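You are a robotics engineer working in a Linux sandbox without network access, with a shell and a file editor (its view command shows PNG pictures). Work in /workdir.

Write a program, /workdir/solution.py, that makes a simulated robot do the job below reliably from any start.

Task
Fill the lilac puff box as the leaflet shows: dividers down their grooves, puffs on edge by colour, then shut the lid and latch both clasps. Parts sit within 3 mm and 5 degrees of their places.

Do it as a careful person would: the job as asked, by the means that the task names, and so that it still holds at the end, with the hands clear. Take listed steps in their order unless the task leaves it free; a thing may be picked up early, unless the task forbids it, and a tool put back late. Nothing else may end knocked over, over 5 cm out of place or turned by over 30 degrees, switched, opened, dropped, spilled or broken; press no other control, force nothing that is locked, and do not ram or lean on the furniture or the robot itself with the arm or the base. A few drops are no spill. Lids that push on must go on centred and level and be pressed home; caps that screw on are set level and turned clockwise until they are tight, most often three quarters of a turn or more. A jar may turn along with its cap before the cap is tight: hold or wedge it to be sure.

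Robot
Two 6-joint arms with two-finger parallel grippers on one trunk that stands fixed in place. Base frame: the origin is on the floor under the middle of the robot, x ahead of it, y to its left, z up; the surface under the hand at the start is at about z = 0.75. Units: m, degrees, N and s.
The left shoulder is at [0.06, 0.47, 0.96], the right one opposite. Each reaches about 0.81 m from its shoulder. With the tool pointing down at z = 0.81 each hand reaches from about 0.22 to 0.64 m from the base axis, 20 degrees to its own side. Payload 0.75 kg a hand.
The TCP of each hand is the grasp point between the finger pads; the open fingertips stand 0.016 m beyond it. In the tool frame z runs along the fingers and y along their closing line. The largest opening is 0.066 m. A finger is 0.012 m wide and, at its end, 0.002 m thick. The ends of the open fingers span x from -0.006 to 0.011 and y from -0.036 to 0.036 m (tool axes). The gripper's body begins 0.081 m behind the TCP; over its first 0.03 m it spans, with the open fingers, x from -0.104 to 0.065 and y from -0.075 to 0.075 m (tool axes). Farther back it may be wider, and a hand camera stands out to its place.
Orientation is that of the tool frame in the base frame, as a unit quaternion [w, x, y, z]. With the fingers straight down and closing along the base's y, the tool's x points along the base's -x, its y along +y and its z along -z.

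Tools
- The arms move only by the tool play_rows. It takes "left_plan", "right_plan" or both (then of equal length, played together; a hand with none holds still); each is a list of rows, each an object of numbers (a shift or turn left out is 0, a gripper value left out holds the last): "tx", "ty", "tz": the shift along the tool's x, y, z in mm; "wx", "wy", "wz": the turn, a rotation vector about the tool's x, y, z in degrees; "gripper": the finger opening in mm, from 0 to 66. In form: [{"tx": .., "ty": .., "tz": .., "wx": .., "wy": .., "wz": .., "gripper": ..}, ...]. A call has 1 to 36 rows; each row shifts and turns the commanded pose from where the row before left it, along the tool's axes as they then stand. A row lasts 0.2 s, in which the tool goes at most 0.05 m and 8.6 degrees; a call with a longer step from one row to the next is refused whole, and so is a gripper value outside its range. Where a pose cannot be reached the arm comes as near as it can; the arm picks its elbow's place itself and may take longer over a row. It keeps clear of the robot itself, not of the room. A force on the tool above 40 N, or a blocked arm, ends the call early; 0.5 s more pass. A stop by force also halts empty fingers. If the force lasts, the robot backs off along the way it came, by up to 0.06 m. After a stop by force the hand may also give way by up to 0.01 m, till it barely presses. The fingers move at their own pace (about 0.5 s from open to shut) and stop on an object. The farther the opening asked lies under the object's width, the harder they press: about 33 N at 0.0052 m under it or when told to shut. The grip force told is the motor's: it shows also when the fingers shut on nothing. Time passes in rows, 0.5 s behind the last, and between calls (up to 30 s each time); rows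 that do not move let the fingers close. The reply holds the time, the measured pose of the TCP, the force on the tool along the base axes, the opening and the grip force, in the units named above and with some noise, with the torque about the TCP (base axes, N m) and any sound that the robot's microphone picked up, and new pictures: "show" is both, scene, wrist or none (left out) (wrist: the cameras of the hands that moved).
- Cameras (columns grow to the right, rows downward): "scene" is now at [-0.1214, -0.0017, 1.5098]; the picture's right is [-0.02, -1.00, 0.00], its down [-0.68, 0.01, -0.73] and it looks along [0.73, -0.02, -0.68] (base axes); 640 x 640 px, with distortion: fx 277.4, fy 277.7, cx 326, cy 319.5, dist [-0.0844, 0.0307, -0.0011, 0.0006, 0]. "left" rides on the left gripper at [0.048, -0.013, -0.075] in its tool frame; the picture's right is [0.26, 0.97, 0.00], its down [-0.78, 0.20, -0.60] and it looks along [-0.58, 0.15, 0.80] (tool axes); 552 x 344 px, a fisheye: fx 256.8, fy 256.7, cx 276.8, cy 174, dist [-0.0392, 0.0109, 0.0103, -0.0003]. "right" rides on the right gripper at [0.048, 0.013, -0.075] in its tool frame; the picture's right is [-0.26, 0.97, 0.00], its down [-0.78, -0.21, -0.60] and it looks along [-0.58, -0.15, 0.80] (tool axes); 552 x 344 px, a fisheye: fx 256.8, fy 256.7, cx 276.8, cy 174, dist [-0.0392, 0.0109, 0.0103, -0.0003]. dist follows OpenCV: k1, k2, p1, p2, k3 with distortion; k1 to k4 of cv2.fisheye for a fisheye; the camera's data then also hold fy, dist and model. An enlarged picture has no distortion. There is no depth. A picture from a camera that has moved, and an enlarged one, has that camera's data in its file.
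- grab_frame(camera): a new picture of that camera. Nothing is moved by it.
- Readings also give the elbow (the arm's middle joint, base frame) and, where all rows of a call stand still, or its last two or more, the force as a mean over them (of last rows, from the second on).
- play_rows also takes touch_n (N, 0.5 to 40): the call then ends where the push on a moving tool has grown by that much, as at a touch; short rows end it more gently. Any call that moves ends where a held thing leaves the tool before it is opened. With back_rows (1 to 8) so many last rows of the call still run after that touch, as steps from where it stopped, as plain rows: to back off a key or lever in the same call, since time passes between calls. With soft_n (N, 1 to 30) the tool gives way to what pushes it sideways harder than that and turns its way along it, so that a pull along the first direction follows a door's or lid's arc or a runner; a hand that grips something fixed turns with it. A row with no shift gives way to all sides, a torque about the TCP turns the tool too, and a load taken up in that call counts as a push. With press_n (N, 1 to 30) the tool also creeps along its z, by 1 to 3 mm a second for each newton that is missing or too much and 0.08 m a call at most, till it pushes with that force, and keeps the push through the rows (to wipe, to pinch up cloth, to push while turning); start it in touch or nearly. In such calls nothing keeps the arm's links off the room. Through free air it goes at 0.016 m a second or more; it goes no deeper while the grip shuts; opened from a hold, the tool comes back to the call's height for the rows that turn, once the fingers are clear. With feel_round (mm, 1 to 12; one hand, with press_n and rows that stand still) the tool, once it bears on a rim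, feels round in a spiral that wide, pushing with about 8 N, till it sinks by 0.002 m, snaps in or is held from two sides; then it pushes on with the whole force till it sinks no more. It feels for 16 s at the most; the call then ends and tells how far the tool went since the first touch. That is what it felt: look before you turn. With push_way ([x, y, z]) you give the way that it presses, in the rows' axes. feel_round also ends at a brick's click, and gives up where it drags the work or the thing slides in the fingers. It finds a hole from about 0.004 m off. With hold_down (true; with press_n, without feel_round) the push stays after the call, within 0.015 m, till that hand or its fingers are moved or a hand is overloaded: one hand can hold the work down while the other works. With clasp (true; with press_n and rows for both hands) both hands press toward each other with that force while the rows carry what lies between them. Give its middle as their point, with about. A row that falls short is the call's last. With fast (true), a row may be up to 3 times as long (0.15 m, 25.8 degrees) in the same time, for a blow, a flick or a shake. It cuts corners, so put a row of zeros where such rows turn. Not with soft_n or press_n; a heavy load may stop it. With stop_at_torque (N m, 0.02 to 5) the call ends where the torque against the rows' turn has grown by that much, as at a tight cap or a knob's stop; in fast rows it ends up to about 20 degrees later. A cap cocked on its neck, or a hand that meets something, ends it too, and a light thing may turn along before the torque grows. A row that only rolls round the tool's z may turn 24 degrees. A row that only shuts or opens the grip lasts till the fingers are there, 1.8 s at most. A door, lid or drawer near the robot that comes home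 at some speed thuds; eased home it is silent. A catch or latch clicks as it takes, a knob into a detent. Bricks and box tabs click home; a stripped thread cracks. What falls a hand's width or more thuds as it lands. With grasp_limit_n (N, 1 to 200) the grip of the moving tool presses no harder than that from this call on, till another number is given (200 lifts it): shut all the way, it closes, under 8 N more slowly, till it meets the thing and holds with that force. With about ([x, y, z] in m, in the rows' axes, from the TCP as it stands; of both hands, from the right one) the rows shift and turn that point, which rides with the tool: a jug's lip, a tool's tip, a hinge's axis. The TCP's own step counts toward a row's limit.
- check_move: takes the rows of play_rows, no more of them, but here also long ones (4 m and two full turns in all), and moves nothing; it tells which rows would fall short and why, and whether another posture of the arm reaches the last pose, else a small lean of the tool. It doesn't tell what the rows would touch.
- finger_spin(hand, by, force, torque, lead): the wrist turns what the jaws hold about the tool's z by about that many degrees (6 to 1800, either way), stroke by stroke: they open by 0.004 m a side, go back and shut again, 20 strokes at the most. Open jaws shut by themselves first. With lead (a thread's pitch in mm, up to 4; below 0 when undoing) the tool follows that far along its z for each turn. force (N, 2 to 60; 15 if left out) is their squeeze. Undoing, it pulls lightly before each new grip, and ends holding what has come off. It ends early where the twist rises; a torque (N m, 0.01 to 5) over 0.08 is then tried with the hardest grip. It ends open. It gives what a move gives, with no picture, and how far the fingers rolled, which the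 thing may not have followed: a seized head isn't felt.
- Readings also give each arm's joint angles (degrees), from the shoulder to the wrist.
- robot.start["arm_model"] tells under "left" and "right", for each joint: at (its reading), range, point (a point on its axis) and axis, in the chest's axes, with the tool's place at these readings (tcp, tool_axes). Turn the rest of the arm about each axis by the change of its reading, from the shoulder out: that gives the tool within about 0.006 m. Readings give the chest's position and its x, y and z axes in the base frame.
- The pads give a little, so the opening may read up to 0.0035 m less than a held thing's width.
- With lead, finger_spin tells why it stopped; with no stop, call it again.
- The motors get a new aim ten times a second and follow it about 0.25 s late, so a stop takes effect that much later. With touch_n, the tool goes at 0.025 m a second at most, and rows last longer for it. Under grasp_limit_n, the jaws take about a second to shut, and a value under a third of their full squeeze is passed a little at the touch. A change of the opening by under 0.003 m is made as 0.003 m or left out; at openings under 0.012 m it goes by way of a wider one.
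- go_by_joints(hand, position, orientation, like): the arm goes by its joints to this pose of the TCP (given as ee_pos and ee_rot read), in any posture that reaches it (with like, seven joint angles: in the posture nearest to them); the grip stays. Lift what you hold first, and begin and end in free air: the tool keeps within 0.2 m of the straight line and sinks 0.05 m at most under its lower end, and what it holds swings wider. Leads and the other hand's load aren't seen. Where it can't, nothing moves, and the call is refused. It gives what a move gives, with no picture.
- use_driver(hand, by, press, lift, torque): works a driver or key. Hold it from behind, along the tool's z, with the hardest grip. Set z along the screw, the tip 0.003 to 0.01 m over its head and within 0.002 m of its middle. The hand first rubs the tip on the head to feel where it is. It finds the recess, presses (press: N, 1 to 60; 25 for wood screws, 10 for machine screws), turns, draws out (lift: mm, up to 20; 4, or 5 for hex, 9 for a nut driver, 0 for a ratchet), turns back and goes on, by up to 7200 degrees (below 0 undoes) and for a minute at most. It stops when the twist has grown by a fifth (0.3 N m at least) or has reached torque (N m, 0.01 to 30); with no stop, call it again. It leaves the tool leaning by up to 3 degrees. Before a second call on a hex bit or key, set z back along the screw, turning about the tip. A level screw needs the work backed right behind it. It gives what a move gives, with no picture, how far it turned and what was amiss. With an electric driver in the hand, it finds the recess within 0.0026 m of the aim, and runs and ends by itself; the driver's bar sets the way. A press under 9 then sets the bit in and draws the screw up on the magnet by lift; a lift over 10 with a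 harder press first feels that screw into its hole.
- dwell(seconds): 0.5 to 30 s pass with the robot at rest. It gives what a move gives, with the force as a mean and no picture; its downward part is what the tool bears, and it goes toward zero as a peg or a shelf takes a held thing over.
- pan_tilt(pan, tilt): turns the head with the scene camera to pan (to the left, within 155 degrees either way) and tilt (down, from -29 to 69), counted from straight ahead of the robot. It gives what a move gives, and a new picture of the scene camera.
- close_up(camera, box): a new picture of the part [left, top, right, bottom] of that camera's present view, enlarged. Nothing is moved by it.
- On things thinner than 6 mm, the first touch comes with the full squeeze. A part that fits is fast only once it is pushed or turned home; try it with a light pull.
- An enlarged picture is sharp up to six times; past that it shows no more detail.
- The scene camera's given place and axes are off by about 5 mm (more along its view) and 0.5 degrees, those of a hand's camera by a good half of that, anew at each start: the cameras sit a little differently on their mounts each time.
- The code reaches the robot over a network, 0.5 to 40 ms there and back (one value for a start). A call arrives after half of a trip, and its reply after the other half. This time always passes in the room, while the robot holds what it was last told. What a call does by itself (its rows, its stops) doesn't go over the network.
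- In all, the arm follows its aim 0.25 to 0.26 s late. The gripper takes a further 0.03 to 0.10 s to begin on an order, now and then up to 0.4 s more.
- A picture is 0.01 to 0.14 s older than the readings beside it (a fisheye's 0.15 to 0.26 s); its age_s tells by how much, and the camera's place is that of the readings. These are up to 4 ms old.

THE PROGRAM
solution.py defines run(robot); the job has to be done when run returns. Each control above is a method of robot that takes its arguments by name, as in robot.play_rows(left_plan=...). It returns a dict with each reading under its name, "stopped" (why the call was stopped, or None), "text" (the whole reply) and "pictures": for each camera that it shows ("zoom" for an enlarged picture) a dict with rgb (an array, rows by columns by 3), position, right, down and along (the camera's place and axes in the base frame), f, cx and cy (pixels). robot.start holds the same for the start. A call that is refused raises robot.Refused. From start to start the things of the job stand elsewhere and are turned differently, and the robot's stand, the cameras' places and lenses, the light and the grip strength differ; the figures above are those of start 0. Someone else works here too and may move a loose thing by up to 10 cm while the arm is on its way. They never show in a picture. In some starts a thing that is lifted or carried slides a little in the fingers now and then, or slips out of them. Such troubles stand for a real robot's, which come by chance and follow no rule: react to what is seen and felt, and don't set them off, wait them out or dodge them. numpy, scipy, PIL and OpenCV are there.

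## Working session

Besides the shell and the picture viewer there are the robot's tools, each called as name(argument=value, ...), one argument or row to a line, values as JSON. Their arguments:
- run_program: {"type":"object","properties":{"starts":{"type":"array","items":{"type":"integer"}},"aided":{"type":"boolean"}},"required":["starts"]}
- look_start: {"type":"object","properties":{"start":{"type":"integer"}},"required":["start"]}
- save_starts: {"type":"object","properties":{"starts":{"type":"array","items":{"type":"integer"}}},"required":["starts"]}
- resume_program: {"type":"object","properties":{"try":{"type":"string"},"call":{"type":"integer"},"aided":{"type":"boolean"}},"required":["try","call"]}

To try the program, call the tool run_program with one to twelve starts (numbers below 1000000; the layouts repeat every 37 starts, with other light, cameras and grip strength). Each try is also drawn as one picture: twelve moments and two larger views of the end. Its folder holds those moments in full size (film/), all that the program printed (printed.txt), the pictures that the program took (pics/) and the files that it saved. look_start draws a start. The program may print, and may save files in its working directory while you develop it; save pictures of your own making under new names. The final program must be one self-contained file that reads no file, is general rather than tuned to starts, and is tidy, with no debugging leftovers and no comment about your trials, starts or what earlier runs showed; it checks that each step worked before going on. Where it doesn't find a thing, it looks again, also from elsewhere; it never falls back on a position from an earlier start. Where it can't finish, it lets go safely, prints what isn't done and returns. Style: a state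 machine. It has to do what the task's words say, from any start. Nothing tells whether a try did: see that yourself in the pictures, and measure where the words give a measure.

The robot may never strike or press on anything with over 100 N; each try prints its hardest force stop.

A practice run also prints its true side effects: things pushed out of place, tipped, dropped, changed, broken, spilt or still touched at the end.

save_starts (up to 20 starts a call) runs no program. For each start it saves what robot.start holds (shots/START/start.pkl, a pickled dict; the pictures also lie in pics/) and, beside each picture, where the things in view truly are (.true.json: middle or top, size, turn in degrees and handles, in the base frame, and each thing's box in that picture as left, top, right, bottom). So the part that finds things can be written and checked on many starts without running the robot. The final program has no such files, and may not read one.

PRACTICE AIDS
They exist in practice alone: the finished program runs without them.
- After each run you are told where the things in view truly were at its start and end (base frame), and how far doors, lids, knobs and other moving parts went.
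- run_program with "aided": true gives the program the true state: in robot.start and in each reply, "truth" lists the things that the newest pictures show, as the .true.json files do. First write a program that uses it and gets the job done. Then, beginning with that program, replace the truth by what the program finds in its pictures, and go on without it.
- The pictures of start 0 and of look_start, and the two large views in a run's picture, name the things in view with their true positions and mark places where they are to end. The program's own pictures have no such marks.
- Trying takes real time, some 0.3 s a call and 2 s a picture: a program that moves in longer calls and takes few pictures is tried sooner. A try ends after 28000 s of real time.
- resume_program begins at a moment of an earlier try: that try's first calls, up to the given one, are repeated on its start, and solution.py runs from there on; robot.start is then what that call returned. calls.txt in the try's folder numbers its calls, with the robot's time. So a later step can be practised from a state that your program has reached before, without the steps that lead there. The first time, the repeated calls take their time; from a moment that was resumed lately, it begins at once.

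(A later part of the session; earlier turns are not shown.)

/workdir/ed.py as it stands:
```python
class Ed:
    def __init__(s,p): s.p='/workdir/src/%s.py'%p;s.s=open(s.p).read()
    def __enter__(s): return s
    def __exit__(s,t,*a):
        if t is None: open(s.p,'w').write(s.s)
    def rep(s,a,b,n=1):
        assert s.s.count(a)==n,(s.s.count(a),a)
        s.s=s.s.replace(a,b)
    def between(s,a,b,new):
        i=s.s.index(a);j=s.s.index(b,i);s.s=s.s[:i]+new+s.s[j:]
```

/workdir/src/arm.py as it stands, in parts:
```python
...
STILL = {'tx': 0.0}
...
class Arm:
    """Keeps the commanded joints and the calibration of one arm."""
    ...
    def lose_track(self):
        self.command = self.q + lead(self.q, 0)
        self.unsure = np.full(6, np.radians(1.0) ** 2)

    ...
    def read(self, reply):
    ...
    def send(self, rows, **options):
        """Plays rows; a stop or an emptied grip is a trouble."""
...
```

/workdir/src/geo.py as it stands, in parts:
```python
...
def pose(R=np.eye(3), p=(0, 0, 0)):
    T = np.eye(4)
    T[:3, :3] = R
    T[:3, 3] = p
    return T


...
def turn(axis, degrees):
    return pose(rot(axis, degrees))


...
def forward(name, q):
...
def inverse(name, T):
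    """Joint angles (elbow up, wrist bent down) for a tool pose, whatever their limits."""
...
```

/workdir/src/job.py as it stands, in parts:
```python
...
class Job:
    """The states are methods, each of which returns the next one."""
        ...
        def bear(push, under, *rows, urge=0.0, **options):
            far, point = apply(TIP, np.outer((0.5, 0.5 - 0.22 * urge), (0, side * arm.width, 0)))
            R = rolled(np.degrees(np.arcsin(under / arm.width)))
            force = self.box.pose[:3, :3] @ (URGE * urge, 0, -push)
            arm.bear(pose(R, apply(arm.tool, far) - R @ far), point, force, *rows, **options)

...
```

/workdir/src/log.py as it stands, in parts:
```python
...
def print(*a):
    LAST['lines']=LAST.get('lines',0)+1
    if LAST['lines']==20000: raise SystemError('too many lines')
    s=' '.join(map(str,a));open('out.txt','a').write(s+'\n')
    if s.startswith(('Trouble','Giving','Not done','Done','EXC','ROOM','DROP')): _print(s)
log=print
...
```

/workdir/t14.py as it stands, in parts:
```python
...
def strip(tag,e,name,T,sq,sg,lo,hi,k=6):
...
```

```bash
cd /workdir && cat > t94.py <<'E'
import sys,glob,re,numpy as np
num=lambda s:[float(x) for x in re.findall(r'-?\d+\.?\d*',s)]
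out=[]
for d in sorted(sum([glob.glob('runs/%s*'%a) for a in sys.argv[1:]],[])):
    try: L=open(d+'/out.txt').read().split('\n')
    except: continue
    R=[(l.split('near')[0].strip(),num(l.split('near')[1])) for l in L if ' near [' in l]
    for z,a,b in zip(R,R[1:],R[2:]):
        if b[1][7]>65 and a[1][7]<65.5 and a[1][11]>18:
            out.append((b[1][11]<0.45*a[1][11],a[1][7],d[5:],z[0],z[1][7],a[0],a[1][8],a[1][11],b[1][7],b[1][11],a[1][-1]))
for o in sorted(out): print(*o)
E
python t94.py 072 073 074 075 076 | awk '{printf "%s; ", $0; if(NR%2==0)print ""}'
```

```text
False 57.7 075_start32 22 57.5 8 9.9 30.8 66.0 31.2 30.8; False 58.0 076_start505 8 50.4 2 5.3 27.9 65.9 26.0 -0.24; 
False 59.6 075_start600 22 59.2 8 8.4 32.1 65.9 32.8 32.1; False 61.0 075_start32 8 59.3 2 3.3 30.3 66.0 16.5 30.3; 
False 61.2 076_start609 8 57.4 2 4.6 25.5 66.1 27.1 -0.28; False 61.6 076_start505 8 59.6 2 4.3 27.5 65.9 29.3 -0.39; 
False 62.8 075_start25 8 60.6 2 4.4 34.3 66.0 15.6 34.3; False 63.1 076_start21 8 56.3 2 4.6 27.9 66.0 29.1 -0.0; 
False 63.6 076_start21 8 59.4 2 4.1 31.1 66.0 31.4 -0.02; False 63.9 076_start425 8 57.7 2 5.2 28.4 66.0 28.9 -0.26; 
False 64.6 076_start425 8 59.5 2 4.9 26.1 66.0 29.9 -0.1; True 63.8 076_start609 8 58.5 2 4.6 30.3 66.1 1.5 -0.03; 
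```

```bash
cd /workdir && python - <<'E'
from ed import Ed
with Ed('job') as e:
    e.rep("""        if arm.force[2] > 16:
            for push in (16, 7, 1):
                bear(push, 0.0215, STILL)
        else:
            arm.lose_track()
""","""        if arm.force[2] < 12:
            log('    VANISH', arm.reply['text'])
            arm.command = inverse(arm.name, pose(forward(arm.name, arm.q)[:3, :3], forward(arm.name, arm.command)[:3, 3]))
        for push in (16, 7, 1):
            bear(push, 0.0215, STILL)
""")
E
cat > src/y2.py <<'E'

_c1=Job.choose
def _choose2(job):
    global LATCHED
    s=_c1(job)
    if s==job.finish and job.attempts['cyc']<4:
        job.attempts['cyc']+=1;job.box.latched=set();return job.latch
    return s
Job.choose=_choose2
_l=Job.latch
def _latch(job):
    global LATCHED
    k=min({0,1}-job.box.latched);key='c%d%d'%(job.attempts['cyc'],k)
    LATCHED=0.064
    if job.attempts['cyc'] and not job.attempts[key]:
        job.attempts[key]=1;LATCHED=0;job.attempts['latching clasp %d'%k]=0
    return _l(job)
Job.latch=_latch
_b=Arm.bear
def _bear(a,*r,**k):
    _b(a,*r,**k)
    if LAST['job'].attempts['cyc'] and k.get('grasp_limit_n',0)>=22: a.clicks+=1
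Arm.bear=_bear
E
./build.sh job log y1 y2; cat build.sh
```

```text
#!/bin/bash
cd /workdir; cat src/geo.py src/track.py src/things.py src/arm.py $(for f in "$@"; do echo src/$f.py; done) > solution.py; python -m py_compile solution.py
```

run_program(
  starts=[609,600,21,32],
  aided=true,
)

```text
start 609: the program ran to its end; ended at 716 s after 416 calls; force stops 0; side effects: none; picture: runs/077_start609/film.png
truly, at the start (base frame, m): lilac puff box middle [0.432, 0.078, 0.779], turned -89.0 degrees; divider middle [0.503, 0.449, 0.785], turned -82.0 degrees; divider middle [0.508, 0.411, 0.785], turned -82.0 degrees; divider middle [0.514, 0.374, 0.785], turned -82.0 degrees; divider middle [0.519, 0.336, 0.785], turned -82.0 degrees; divider middle [0.524, 0.298, 0.785], turned -82.0 degrees; brown cushion puff middle [0.509, -0.133, 0.785], turned 6.0 degrees; brown cushion puff middle [0.604, -0.28, 0.785], turned 6.0 degrees; purple cushion puff middle [0.44, -0.245, 0.785], turned 6.0 degrees; purple cushion puff middle [0.594, -0.177, 0.785], turned 6.0 degrees; pink cushion puff middle [0.524, -0.288, 0.785], turned 6.0 degrees; pink cushion puff middle [0.429, -0.141, 0.785], turned 6.0 degrees; yellow cushion puff middle [0.514, -0.185, 0.785], turned 6.0 degrees; yellow cushion puff middle [0.599, -0.228, 0.785], turned 6.0 degrees; green cushion puff middle [0.434, -0.193, 0.785], turned 6.0 degrees; green cushion puff middle [0.519, -0.237, 0.785], turned 6.0 degrees
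truly, at the end (base frame, m): lilac puff box middle [0.414, 0.131, 0.779], turned -79.0 degrees; divider middle [0.503, 0.449, 0.785], turned -82.0 degrees; divider middle [0.508, 0.411, 0.785], turned -82.0 degrees; divider middle [0.514, 0.374, 0.785], turned -82.0 degrees; divider middle [0.519, 0.336, 0.785], turned -82.0 degrees; divider middle [0.524, 0.298, 0.785], turned -82.0 degrees; brown cushion puff middle [0.513, -0.081, 0.763], turned -90.0 degrees; brown cushion puff middle [0.603, -0.279, 0.785], turned 5.0 degrees; purple cushion puff middle [0.439, -0.243, 0.785], turned 6.0 degrees; purple cushion puff middle [0.594, -0.176, 0.785], turned 5.0 degrees; pink cushion puff middle [0.524, -0.287, 0.785], turned 5.0 degrees; pink cushion puff middle [0.43, -0.139, 0.785], turned 5.0 degrees; yellow cushion puff middle [0.514, -0.183, 0.785], turned 5.0 degrees; yellow cushion puff middle [0.599, -0.228, 0.785], turned 5.0 degrees; green cushion puff middle [0.435, -0.191, 0.785], turned 6.0 degrees; green cushion puff middle [0.519, -0.235, 0.785], turned 5.0 degrees
Trouble: no clasp shows at the front of the box
Not done: 5 dividers to set in, 12 puffs to set in place
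Done score: n 15 worst P1 549.9 P5 445.3 P3 431.9 yaw 11

start 600: the program ran to its end; ended at 632 s after 387 calls; force stops 0; side effects: none; picture: runs/077_start600/film.png
truly, at the start (base frame, m): lilac puff box middle [0.377, 0.058, 0.779], turned -78.0 degrees; divider middle [0.372, 0.454, 0.785], turned -114.0 degrees; divider middle [0.357, 0.419, 0.785], turned -114.0 degrees; divider middle [0.341, 0.385, 0.785], turned -114.0 degrees; divider middle [0.326, 0.35, 0.785], turned -114.0 degrees; divider middle [0.311, 0.315, 0.785], turned -114.0 degrees; brown cushion puff middle [0.341, -0.198, 0.785], turned 3.0 degrees; brown cushion puff middle [0.429, -0.349, 0.785], turned 3.0 degrees; purple cushion puff middle [0.266, -0.305, 0.785], turned 3.0 degrees; purple cushion puff middle [0.424, -0.246, 0.785], turned 3.0 degrees; pink cushion puff middle [0.349, -0.353, 0.785], turned 3.0 degrees; pink cushion puff middle [0.261, -0.202, 0.785], turned 3.0 degrees; yellow cushion puff middle [0.344, -0.249, 0.785], turned 3.0 degrees; yellow cushion puff middle [0.426, -0.297, 0.785], turned 3.0 degrees; green cushion puff middle [0.264, -0.253, 0.785], turned 3.0 degrees; green cushion puff middle [0.346, -0.301, 0.785], turned 3.0 degrees
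truly, at the end (base frame, m): lilac puff box middle [0.377, 0.07, 0.779], turned -74.0 degrees; divider middle [0.372, 0.454, 0.785], turned -114.0 degrees; divider middle [0.357, 0.419, 0.785], turned -114.0 degrees; divider middle [0.341, 0.385, 0.785], turned -114.0 degrees; divider middle [0.326, 0.35, 0.785], turned -114.0 degrees; divider middle [0.311, 0.315, 0.785], turned -114.0 degrees; brown cushion puff middle [0.341, -0.198, 0.785], turned 3.0 degrees; brown cushion puff middle [0.429, -0.349, 0.785], turned 3.0 degrees; purple cushion puff middle [0.266, -0.305, 0.785], turned 3.0 degrees; purple cushion puff middle [0.424, -0.246, 0.785], turned 3.0 degrees; pink cushion puff middle [0.349, -0.353, 0.785], turned 3.0 degrees; pink cushion puff middle [0.261, -0.202, 0.785], turned 3.0 degrees; yellow cushion puff middle [0.344, -0.249, 0.785], turned 3.0 degrees; yellow cushion puff middle [0.426, -0.297, 0.785], turned 3.0 degrees; green cushion puff middle [0.264, -0.253, 0.785], turned 3.0 degrees; green cushion puff middle [0.346, -0.301, 0.785], turned 3.0 degrees
Not done: 5 dividers to set in, 12 puffs to set in place
Done score: n 15 worst P1 522.7 P3 441.4 P5 437.1 yaw 40

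start 21: the program ran to its end; ended at 579 s after 369 calls; force stops 0; side effects: none; picture: runs/077_start21/film.png
truly, at the start (base frame, m): lilac puff box middle [0.389, 0.175, 0.779], turned -94.0 degrees; divider middle [0.43, 0.539, 0.785], turned -85.0 degrees; divider middle [0.434, 0.501, 0.785], turned -85.0 degrees; divider middle [0.437, 0.463, 0.785], turned -85.0 degrees; divider middle [0.44, 0.425, 0.785], turned -85.0 degrees; divider middle [0.443, 0.387, 0.785], turned -85.0 degrees; brown cushion puff middle [0.344, -0.087, 0.785], turned 25.0 degrees; brown cushion puff middle [0.482, -0.196, 0.785], turned 25.0 degrees; purple cushion puff middle [0.315, -0.215, 0.785], turned 25.0 degrees; purple cushion puff middle [0.438, -0.101, 0.785], turned 25.0 degrees; pink cushion puff middle [0.409, -0.229, 0.785], turned 25.0 degrees; pink cushion puff middle [0.271, -0.121, 0.785], turned 25.0 degrees; yellow cushion puff middle [0.366, -0.135, 0.785], turned 25.0 degrees; yellow cushion puff middle [0.46, -0.149, 0.785], turned 25.0 degrees; green cushion puff middle [0.293, -0.168, 0.785], turned 25.0 degrees; green cushion puff middle [0.387, -0.182, 0.785], turned 25.0 degrees
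truly, at the end (base frame, m): lilac puff box middle [0.402, 0.153, 0.779], turned -100.0 degrees; divider middle [0.435, 0.519, 0.785], turned -87.0 degrees; divider middle [0.437, 0.481, 0.785], turned -87.0 degrees; divider middle [0.439, 0.443, 0.785], turned -87.0 degrees; divider middle [0.441, 0.405, 0.785], turned -87.0 degrees; divider middle [0.442, 0.366, 0.785], turned -87.0 degrees; brown cushion puff middle [0.344, -0.087, 0.785], turned 25.0 degrees; brown cushion puff middle [0.482, -0.196, 0.785], turned 25.0 degrees; purple cushion puff middle [0.315, -0.215, 0.785], turned 25.0 degrees; purple cushion puff middle [0.438, -0.101, 0.785], turned 25.0 degrees; pink cushion puff middle [0.409, -0.229, 0.785], turned 25.0 degrees; pink cushion puff middle [0.271, -0.121, 0.785], turned 25.0 degrees; yellow cushion puff middle [0.366, -0.135, 0.785], turned 25.0 degrees; yellow cushion puff middle [0.46, -0.149, 0.785], turned 25.0 degrees; green cushion puff middle [0.293, -0.168, 0.785], turned 25.0 degrees; green cushion puff middle [0.387, -0.182, 0.785], turned 25.0 degrees
Not done: 5 dividers to set in, 12 puffs to set in place
Done score: n 15 worst P1 452.4 P3 435.4 P5 394.7 yaw 35

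start 32: the program ran to its end; ended at 542 s after 370 calls; force stops 0; side effects: none; picture: runs/077_start32/film.png
truly, at the start (base frame, m): lilac puff box middle [0.327, 0.176, 0.779], turned -87.0 degrees; divider middle [0.359, 0.519, 0.785], turned -92.0 degrees; divider middle [0.357, 0.481, 0.785], turned -92.0 degrees; divider middle [0.356, 0.443, 0.785], turned -92.0 degrees; divider middle [0.354, 0.405, 0.785], turned -92.0 degrees; divider middle [0.352, 0.367, 0.785], turned -92.0 degrees; brown cushion puff middle [0.316, -0.058, 0.785], turned 10.0 degrees; brown cushion puff middle [0.422, -0.198, 0.785], turned 10.0 degrees; purple cushion puff middle [0.256, -0.174, 0.785], turned 10.0 degrees; purple cushion puff middle [0.404, -0.095, 0.785], turned 10.0 degrees; pink cushion puff middle [0.343, -0.212, 0.785], turned 10.0 degrees; pink cushion puff middle [0.238, -0.072, 0.785], turned 10.0 degrees; yellow cushion puff middle [0.325, -0.109, 0.785], turned 10.0 degrees; yellow cushion puff middle [0.413, -0.147, 0.785], turned 10.0 degrees; green cushion puff middle [0.247, -0.123, 0.785], turned 10.0 degrees; green cushion puff middle [0.334, -0.16, 0.785], turned 10.0 degrees
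truly, at the end (base frame, m): lilac puff box middle [0.33, 0.158, 0.779], turned -91.0 degrees; divider middle [0.365, 0.501, 0.785], turned -95.0 degrees; divider middle [0.362, 0.463, 0.785], turned -95.0 degrees; divider middle [0.359, 0.425, 0.785], turned -95.0 degrees; divider middle [0.356, 0.386, 0.785], turned -95.0 degrees; divider middle [0.352, 0.348, 0.785], turned -95.0 degrees; brown cushion puff middle [0.316, -0.058, 0.785], turned 10.0 degrees; brown cushion puff middle [0.422, -0.198, 0.785], turned 10.0 degrees; purple cushion puff middle [0.256, -0.174, 0.785], turned 10.0 degrees; purple cushion puff middle [0.404, -0.095, 0.785], turned 10.0 degrees; pink cushion puff middle [0.343, -0.212, 0.785], turned 10.0 degrees; pink cushion puff middle [0.238, -0.072, 0.785], turned 10.0 degrees; yellow cushion puff middle [0.325, -0.109, 0.785], turned 10.0 degrees; yellow cushion puff middle [0.413, -0.147, 0.785], turned 10.0 degrees; green cushion puff middle [0.247, -0.123, 0.785], turned 10.0 degrees; green cushion puff middle [0.334, -0.16, 0.785], turned 10.0 degrees
Not done: 5 dividers to set in, 12 puffs to set in place
Done score: n 15 worst P1 465.6 P3 396.7 P5 383.3 yaw 11
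```

```bash
cd /workdir; python t94.py 077 | awk '{printf "%s; ", $0; if(NR%2==0)print ""}'; grep -c VANISH runs/077*/out.txt; head -c 1500 runs/077_start609/text.txt; grep -h TRACE runs/077_start609/out.txt | cut -c1-60 | uniq
```

```text
False 58.2 077_start32 22 57.7 8 9.9 32.3 65.5 32.2 0.29; False 58.4 077_start32 22 58.2 8 9.6 31.2 66.0 28.0 0.23; 
False 58.5 077_start600 18 58.5 8 8.7 30.4 65.1 28.7 0.43; False 58.5 077_start600 22 58.1 8 9.3 30.9 65.9 29.4 0.1; 
False 59.1 077_start32 20 58.9 8 9.6 29.8 66.0 30.9 0.34; False 59.2 077_start600 22 58.8 8 8.7 32.7 65.9 30.3 0.18; 
False 59.3 077_start32 22 59.1 8 9.5 32.1 66.0 30.3 0.52; False 59.3 077_start32 22 59.1 8 9.7 28.8 66.0 31.3 0.26; 
False 59.3 077_start609 8 56.2 2 4.3 27.9 66.1 28.4 0.02; False 59.6 077_start32 22 59.1 8 9.5 33.5 66.0 31.0 0.16; 
False 59.6 077_start32 22 59.3 8 9.4 28.7 66.0 30.4 0.09; False 59.6 077_start32 22 59.3 8 9.9 28.3 66.0 25.3 0.36; 
False 59.9 077_start600 22 59.6 8 9.5 28.4 65.9 29.7 0.27; False 59.9 077_start600 22 59.9 8 8.6 31.4 65.9 30.1 0.7; 
False 60.0 077_start609 22 59.7 8 7.6 30.2 65.4 30.0 0.17; False 60.3 077_start600 22 59.9 8 8.9 29.1 65.9 29.9 0.27; 
False 60.3 077_start600 22 59.9 8 8.9 31.4 65.9 27.8 0.72; False 60.3 077_start600 22 59.9 8 9.2 30.3 65.5 26.6 0.76; 
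False 60.5 077_start21 8 59.6 2 3.7 32.1 66.0 29.7 -0.14; False 60.5 077_start32 22 60.5 8 10.0 34.5 66.0 31.6 1.04; 
False 60.9 077_start21 12 60.9 8 9.6 25.7 66.0 30.5 0.07; False 61.0 077_start32 22 60.5 8 9.3 30.4 66.0 30.2 0.26; 
False 61.2 077_start21 22 60.7 8 8.1 29.0 66.0 29.9 0.34; False 61.2 077_start21 8 57.4 2 3.8 31.3 66.0 28.1 -0.09; 
False 61.8 077_start21 8 58.3 2 4.9 27.9 66.0 27.7 -0.19; False 61.9 077_start609 22 61.6 8 8.3 29.7 66.1 29.0 0.29; 
False 62.3 077_start609 22 61.9 8 8.1 32.7 65.4 30.6 0.48; False 62.7 077_start21 8 59.8 2 3.6 25.3 66.0 27.6 -0.06; 
False 63.4 077_start21 8 59.0 2 2.9 28.7 66.0 27.2 -0.02; False 63.8 077_start609 8 59.7 2 4.6 27.5 66.1 30.7 0.04; 
False 63.8 077_start609 8 60.4 2 4.6 27.2 66.1 28.8 -0.22; False 64.2 077_start21 8 59.4 2 4.6 32.7 66.0 33.3 -0.04; 
False 64.5 077_start21 8 61.6 2 3.6 27.3 66.0 30.7 -0.14; False 64.8 077_start600 8 58.1 2 5.1 25.7 65.9 25.5 -0.19; 
False 64.8 077_start600 8 59.6 2 4.0 29.0 65.9 27.4 -0.04; False 64.9 077_start21 8 60.5 2 5.6 30.5 66.0 31.0 -0.45; 
False 65.1 077_start600 8 58.5 2 4.3 28.7 65.9 28.6 -0.27; False 65.4 077_start609 8 62.3 2 4.6 30.6 66.1 27.3 0.12; 
True 60.8 077_start609 8 55.9 2 3.9 27.4 65.4 0.9 0.08; True 63.8 077_start609 8 60.0 2 3.8 26.5 65.7 -1.0 -0.01; 
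True 64.2 077_start609 8 59.3 2 4.1 31.9 65.7 -0.3 0.15; True 65.0 077_start609 8 60.8 2 4.0 29.8 65.7 -0.5 0.02; 
True 65.4 077_start609 8 60.0 2 5.3 30.0 66.1 1.1 -0.19; runs/077_start21/out.txt:0
runs/077_start32/out.txt:0
runs/077_start600/out.txt:0
runs/077_start609/out.txt:5
30 ["right joints allow a turn about the tool's z of: [150.0, -190.0]"]
31 ["left joints allow a turn about the tool's z of: [190.0, -150.0]"]
32 ["left joints allow a turn about the tool's z of: [140.0, -200.0]"]
61 ["right joints allow a turn about the tool's z of: [150.0, -190.0]"]
62 ["left joints allow a turn about the tool's z of: [150.0, -190.0]"]
63 ["left joints allow a turn about the tool's z of: [150.0, -200.0]"]
66 ["left joints allow a turn about the tool's z of: [160.0, -180.0]"]
68 ["left joints allow a turn about the tool's z of: [160.0, -190.0]"]
69 ["left joints allow a turn about the tool's z of: [160.0, -180.0]"]
74 ["left joints allow a turn about the tool's z of: [170.0, -180.0]"]
75 ["left joints allow a turn about the tool's z of: [180.0, -170.0]"]
82 ["left joints allow a turn about the tool's z of: [180.0, -160.0]"]
84 ["left joints allow a turn about the tool's z of: [190.0, -160.0]"]
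86 ["left joints allow a turn about the tool's z of: [180.0, -170.0]"]
87 ["left hand out of reach, approached as far as the arm can: row 1 (row 1: the arm can't take that pose from this posture; short by 0.0 m and 6.0 degrees)", "left joints allow a turn about the tool's z of: [180.0, -170.0]"]
88 ["left joints allow a turn about the tool's z of: [170.0, -180.0]"]
93 ["left joints allow a turn about the tool's z of: [160.0, -190.0]"]
98 ["left joints allow a turn about the tool's z of: [190.0, -150.0]"]
99 ["right joints allow a turn about the tool's z of: [150.0, -19TRACE shut_lid box [432.  78. 779.] 1.0 tilt 0 
TRACE latch box [420. 104. 779.] 5.0 tilt 0 
TRACE shut_lid box [420. 104. 779.] 5.0 tilt 0 
TRACE latch box [412. 127. 779.] 10.0 tilt 0 
TRACE latch box [414. 128. 779.] 10.0 tilt 0 
TRACE latch box [414. 129. 779.] 10.0 tilt 0 
TRACE latch box [413. 130. 779.] 10.0 tilt 0 
TRACE latch box [414. 130. 779.] 11.0 tilt 0 
TRACE latch box [414. 131. 779.] 11.0 tilt 0 
TRACE finish box [414. 131. 779.] 11.0 tilt 0 
```

```bash
cd /workdir && grep -h -v "^[0-9]* \[\"[a-z]* joints allow" runs/077*/text.txt | cut -c1-200; awk '/VANISH/{n++} n==1' runs/077_start609/out.txt | head -32 | cut -c1-200; grep -B2 -A24 VANISH runs/077_start609/out.txt | grep -E " near |VANISH" | cut -c1-130
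```

```text
87 ["left hand out of reach, approached as far as the arm can: row 1 (row 1: the arm can't take that pose from this posture; short by 0.0 m and 6.0 degrees)", "left joints allow a turn about the tool'
157 ["left hand out of reach, approached as far as the arm can: row 1 (row 1: the arm can't take that pose from this posture; short by 0.0 m and 6.0 degrees)", "left joints allow a turn about the tool
226 ["left hand out of reach, approached as far as the arm can: row 1 (row 1: the arm can't take that pose from this posture; short by 0.0 m and 6.0 degrees)", "left joints allow a turn about the tool
295 ["left hand out of reach, approached as far as the arm can: row 1 (row 1: the arm can't take that pose from this posture; short by 0.0 m and 6.0 degrees)", "left joints allow a turn about the tool
365 ["left hand out of reach, approached as far as the arm can: row 1 (row 1: the arm can't take that pose from this posture; short by 0.0 m and 6.0 degrees)", "left joints allow a turn about the tool
    VANISH clock: 166.8
left_ee_pos: [0.3538, 0.1763, 0.8314]
left_ee_rot: [0.216, 0.641, 0.731, 0.09]
left_force: [1.9, -1.0, 0.9]
left_mean force: [0.88, -0.92, 1.44]
left_ft_torque: [0.1, 0.04, 0.02]
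left_gripper_width: 0.0654
left_gripper_force: 0.2
left_joint angles: [51.9, 15.4, 0.0, 122.9, -39.0, 23.4, 2.9]
left_elbow: [0.145, 0.362, 1.233]
left hand out of reach, approached as far as the arm can: row 1 (row 1: the arm can't take that pose from this posture; short by 0.0 m and 6.0 degrees)
right_ee_pos: [0.2945, -0.4028, 1.0011]
right_ee_rot: [-0.001, -0.01, 1.0, -0.017]
right_force: [0.4, 0.8, -0.3]
right_mean force: [1.24, 0.66, -0.28]
right_ft_torque: [0.03, 0.0, 0.0]
right_gripper_width: 0.0
right_gripper_force: 26.1
right_joint angles: [17.5, -20.2, 0.0, 122.0, -1.9, 78.8, 16.6]
right_elbow: [0.015, -0.484, 1.262]
left joints allow a turn about the tool's z of: [180.0, -170.0]
chest position: [0.0, 0.0001, 0.9601]
chest axes: [[1.0, 0.0, 0.0], [0.0, 1.0, 0.0], [0.0, 0.0, 1.0]]
head pan, tilt: [8.1, 47.1]
     near [-67.9  78.5  52.4] far [-5.6 78.6 74.4] al 19.4 w 66.1 1.9 F [ 0.2  0.8 10.7] M -0.14
     near [-67.7  78.3  52.6] far [-5.7 78.7 74.4] al 19.4 w 65.7 1.2 F [ 1.9 -2.6  9.3] M 0.04
     near [-67.9  78.6  52.9] far [-5.5 78.7 74.7] al 19.3 w 66.1 1.5 F [ 0.2 -2.1  2.3] M -0.17
     near [-67.5  74.8  64.2] far [-5.9 75.4 86.2] al 19.7 w 65.4 0.0 F [ 2.3 -4.1 -4.1] M -0.15
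STATE latch call 91 t 175 goal None
TRACE latch box [412. 127. 779.] 10.0 tilt 0 
LATCH 0 left 10 1.0
  9 l box ok W3 s 0.92 n 146 b 0.89 moved [-0.8  1.6 -0. ] tip [-39.4  78.4 125.2] [  6.1 -22.4 -90.4]
    2 near [-65.7  76.8  51.1] far [-9.3 77.1 73.9] al 22.1 w 60.8 3.9 F [-1.6  1.  27.4] M 0.08
     near [-65.4  76.6  51.7] far [-4.9 77.3 76.7] al 22.4 w 65.4 0.2 F [ 1.7 -1.4  0.9] M 0.06
    VANISH clock: 166.8
     near [-67.9  78.5  52.4] far [-5.6 78.6 74.4] al 19.4 w 66.1 1.9 F [ 0.2  0.8 10.7] M -0.14
    2 near [-63.5  76.9  51.6] far [-3.8 77.2 74. ] al 20.6 w 63.8 3.8 F [-3.4  3.2 26.5] M -0.01
     near [-63.6  77.   52.8] far [-2.2 77.7 76.1] al 20.8 w 65.7 0.1 F [-0.5 -0.6 -1. ] M -0.04
    VANISH clock: 286.6
     near [-64.3  78.3  52.4] far [-2.  78.3 74.5] al 19.5 w 66.1 0.6 F [-0.1 -0.5  9.8] M -0.24
    2 near [-65.8  77.2  50.5] far [-4.5 77.2 73.5] al 20.6 w 65.4 5.3 F [-3.4  1.2 30. ] M -0.19
     near [-65.7  77.6  51.2] far [-3.8 77.6 74.4] al 20.6 w 66.1 0.1 F [-1.  -0.6  1.1] M -0.02
    VANISH clock: 402.0
     near [-66.8  77.5  51.7] far [-4.6 78.2 74.1] al 19.8 w 66.1 0.4 F [ 0.6 -0.1 11.7] M -0.15
    2 near [-64.6  78.8  51. ] far [-3.6 78.9 73.6] al 20.3 w 65.0 4.0 F [-3.3  2.4 29.8] M 0.02
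     near [-63.6  78.9  52.2] far [-2.  79.1 75.2] al 20.5 w 65.7 0.1 F [ 0.6  0.3 -0.5] M -0.03
    VANISH clock: 516.2
     near [-64.6  78.9  51.8] far [-2.3 78.9 74.1] al 19.6 w 66.1 1.8 F [-0.3  1.  11. ] M -0.17
    2 near [-65.2  77.7  50.8] far [-5.2 78.3 73.6] al 20.8 w 64.2 4.1 F [-2.4  2.2 31.9] M 0.15
     near [-64.1  78.2  52.1] far [-2.8 79.2 75.6] al 21.0 w 65.7 0.0 F [ 0.4 -0.5 -0.3] M -0.04
    VANISH clock: 633.9
     near [-65.3  79.2  51.5] far [-3.1 79.2 73.8] al 19.7 w 66.1 0.7 F [ 0.3  1.  11.3] M -0.19
```

```bash
cd /workdir && python - <<'E'
from ed import Ed
with Ed('job') as e:
    e.rep("""            bear(LID_PUSH, 0.02, {'gripper': 42.0}, grasp_limit_n=6)
""","""            bear(LID_PUSH, 0.02, SQUEEZING, grasp_limit_n=6)
""")
    e.rep("bear(LID_PUSH, under, {'gripper': 42.0}, urge","bear(LID_PUSH, under, SQUEEZING, urge")
    e.rep("""        arm.send([{'gripper': 42.0}, STILL, STILL], grasp_limit_n=8)
        bear(LID_PUSH, 0.0215, {'gripper': 42.0}, STILL, grasp_limit_n=2)
        arm.send([{'gripper': 66.0}, STILL, STILL])
        if arm.force[2] < 12:
            log('    VANISH', arm.reply['text'])
            arm.command = inverse(arm.name, pose(forward(arm.name, arm.q)[:3, :3], forward(arm.name, arm.command)[:3, 3]))
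""","""        arm.send([SQUEEZING, STILL, STILL], grasp_limit_n=8)
        bear(LID_PUSH, 0.0215, SQUEEZING, STILL, grasp_limit_n=2)
        arm.open_bearing()
""")
    e.rep("""LID_PUSH = 31.0
""","""SQUEEZING = {'gripper': 42.0}
LID_PUSH = 31.0
""")
with Ed('arm') as e:
    e.rep("""    def grip(self, opening, **options):
""",'''    def open_bearing(self):
        """Opens the fingers during a push. If that has bent the arm far, the robot gives up the commanded turn."""
        self.send([{'gripper': 66.0}, STILL, STILL])
        if self.force[2] < 12:
            reached, commanded = forward(self.name, self.q), forward(self.name, self.command)
            self.command = inverse(self.name, pose(reached[:3, :3], commanded[:3, 3]))

    def grip(self, opening, **options):
''')
E
cp -r src old/src_077; ./build.sh job log tr
```

```text
(no output)
```

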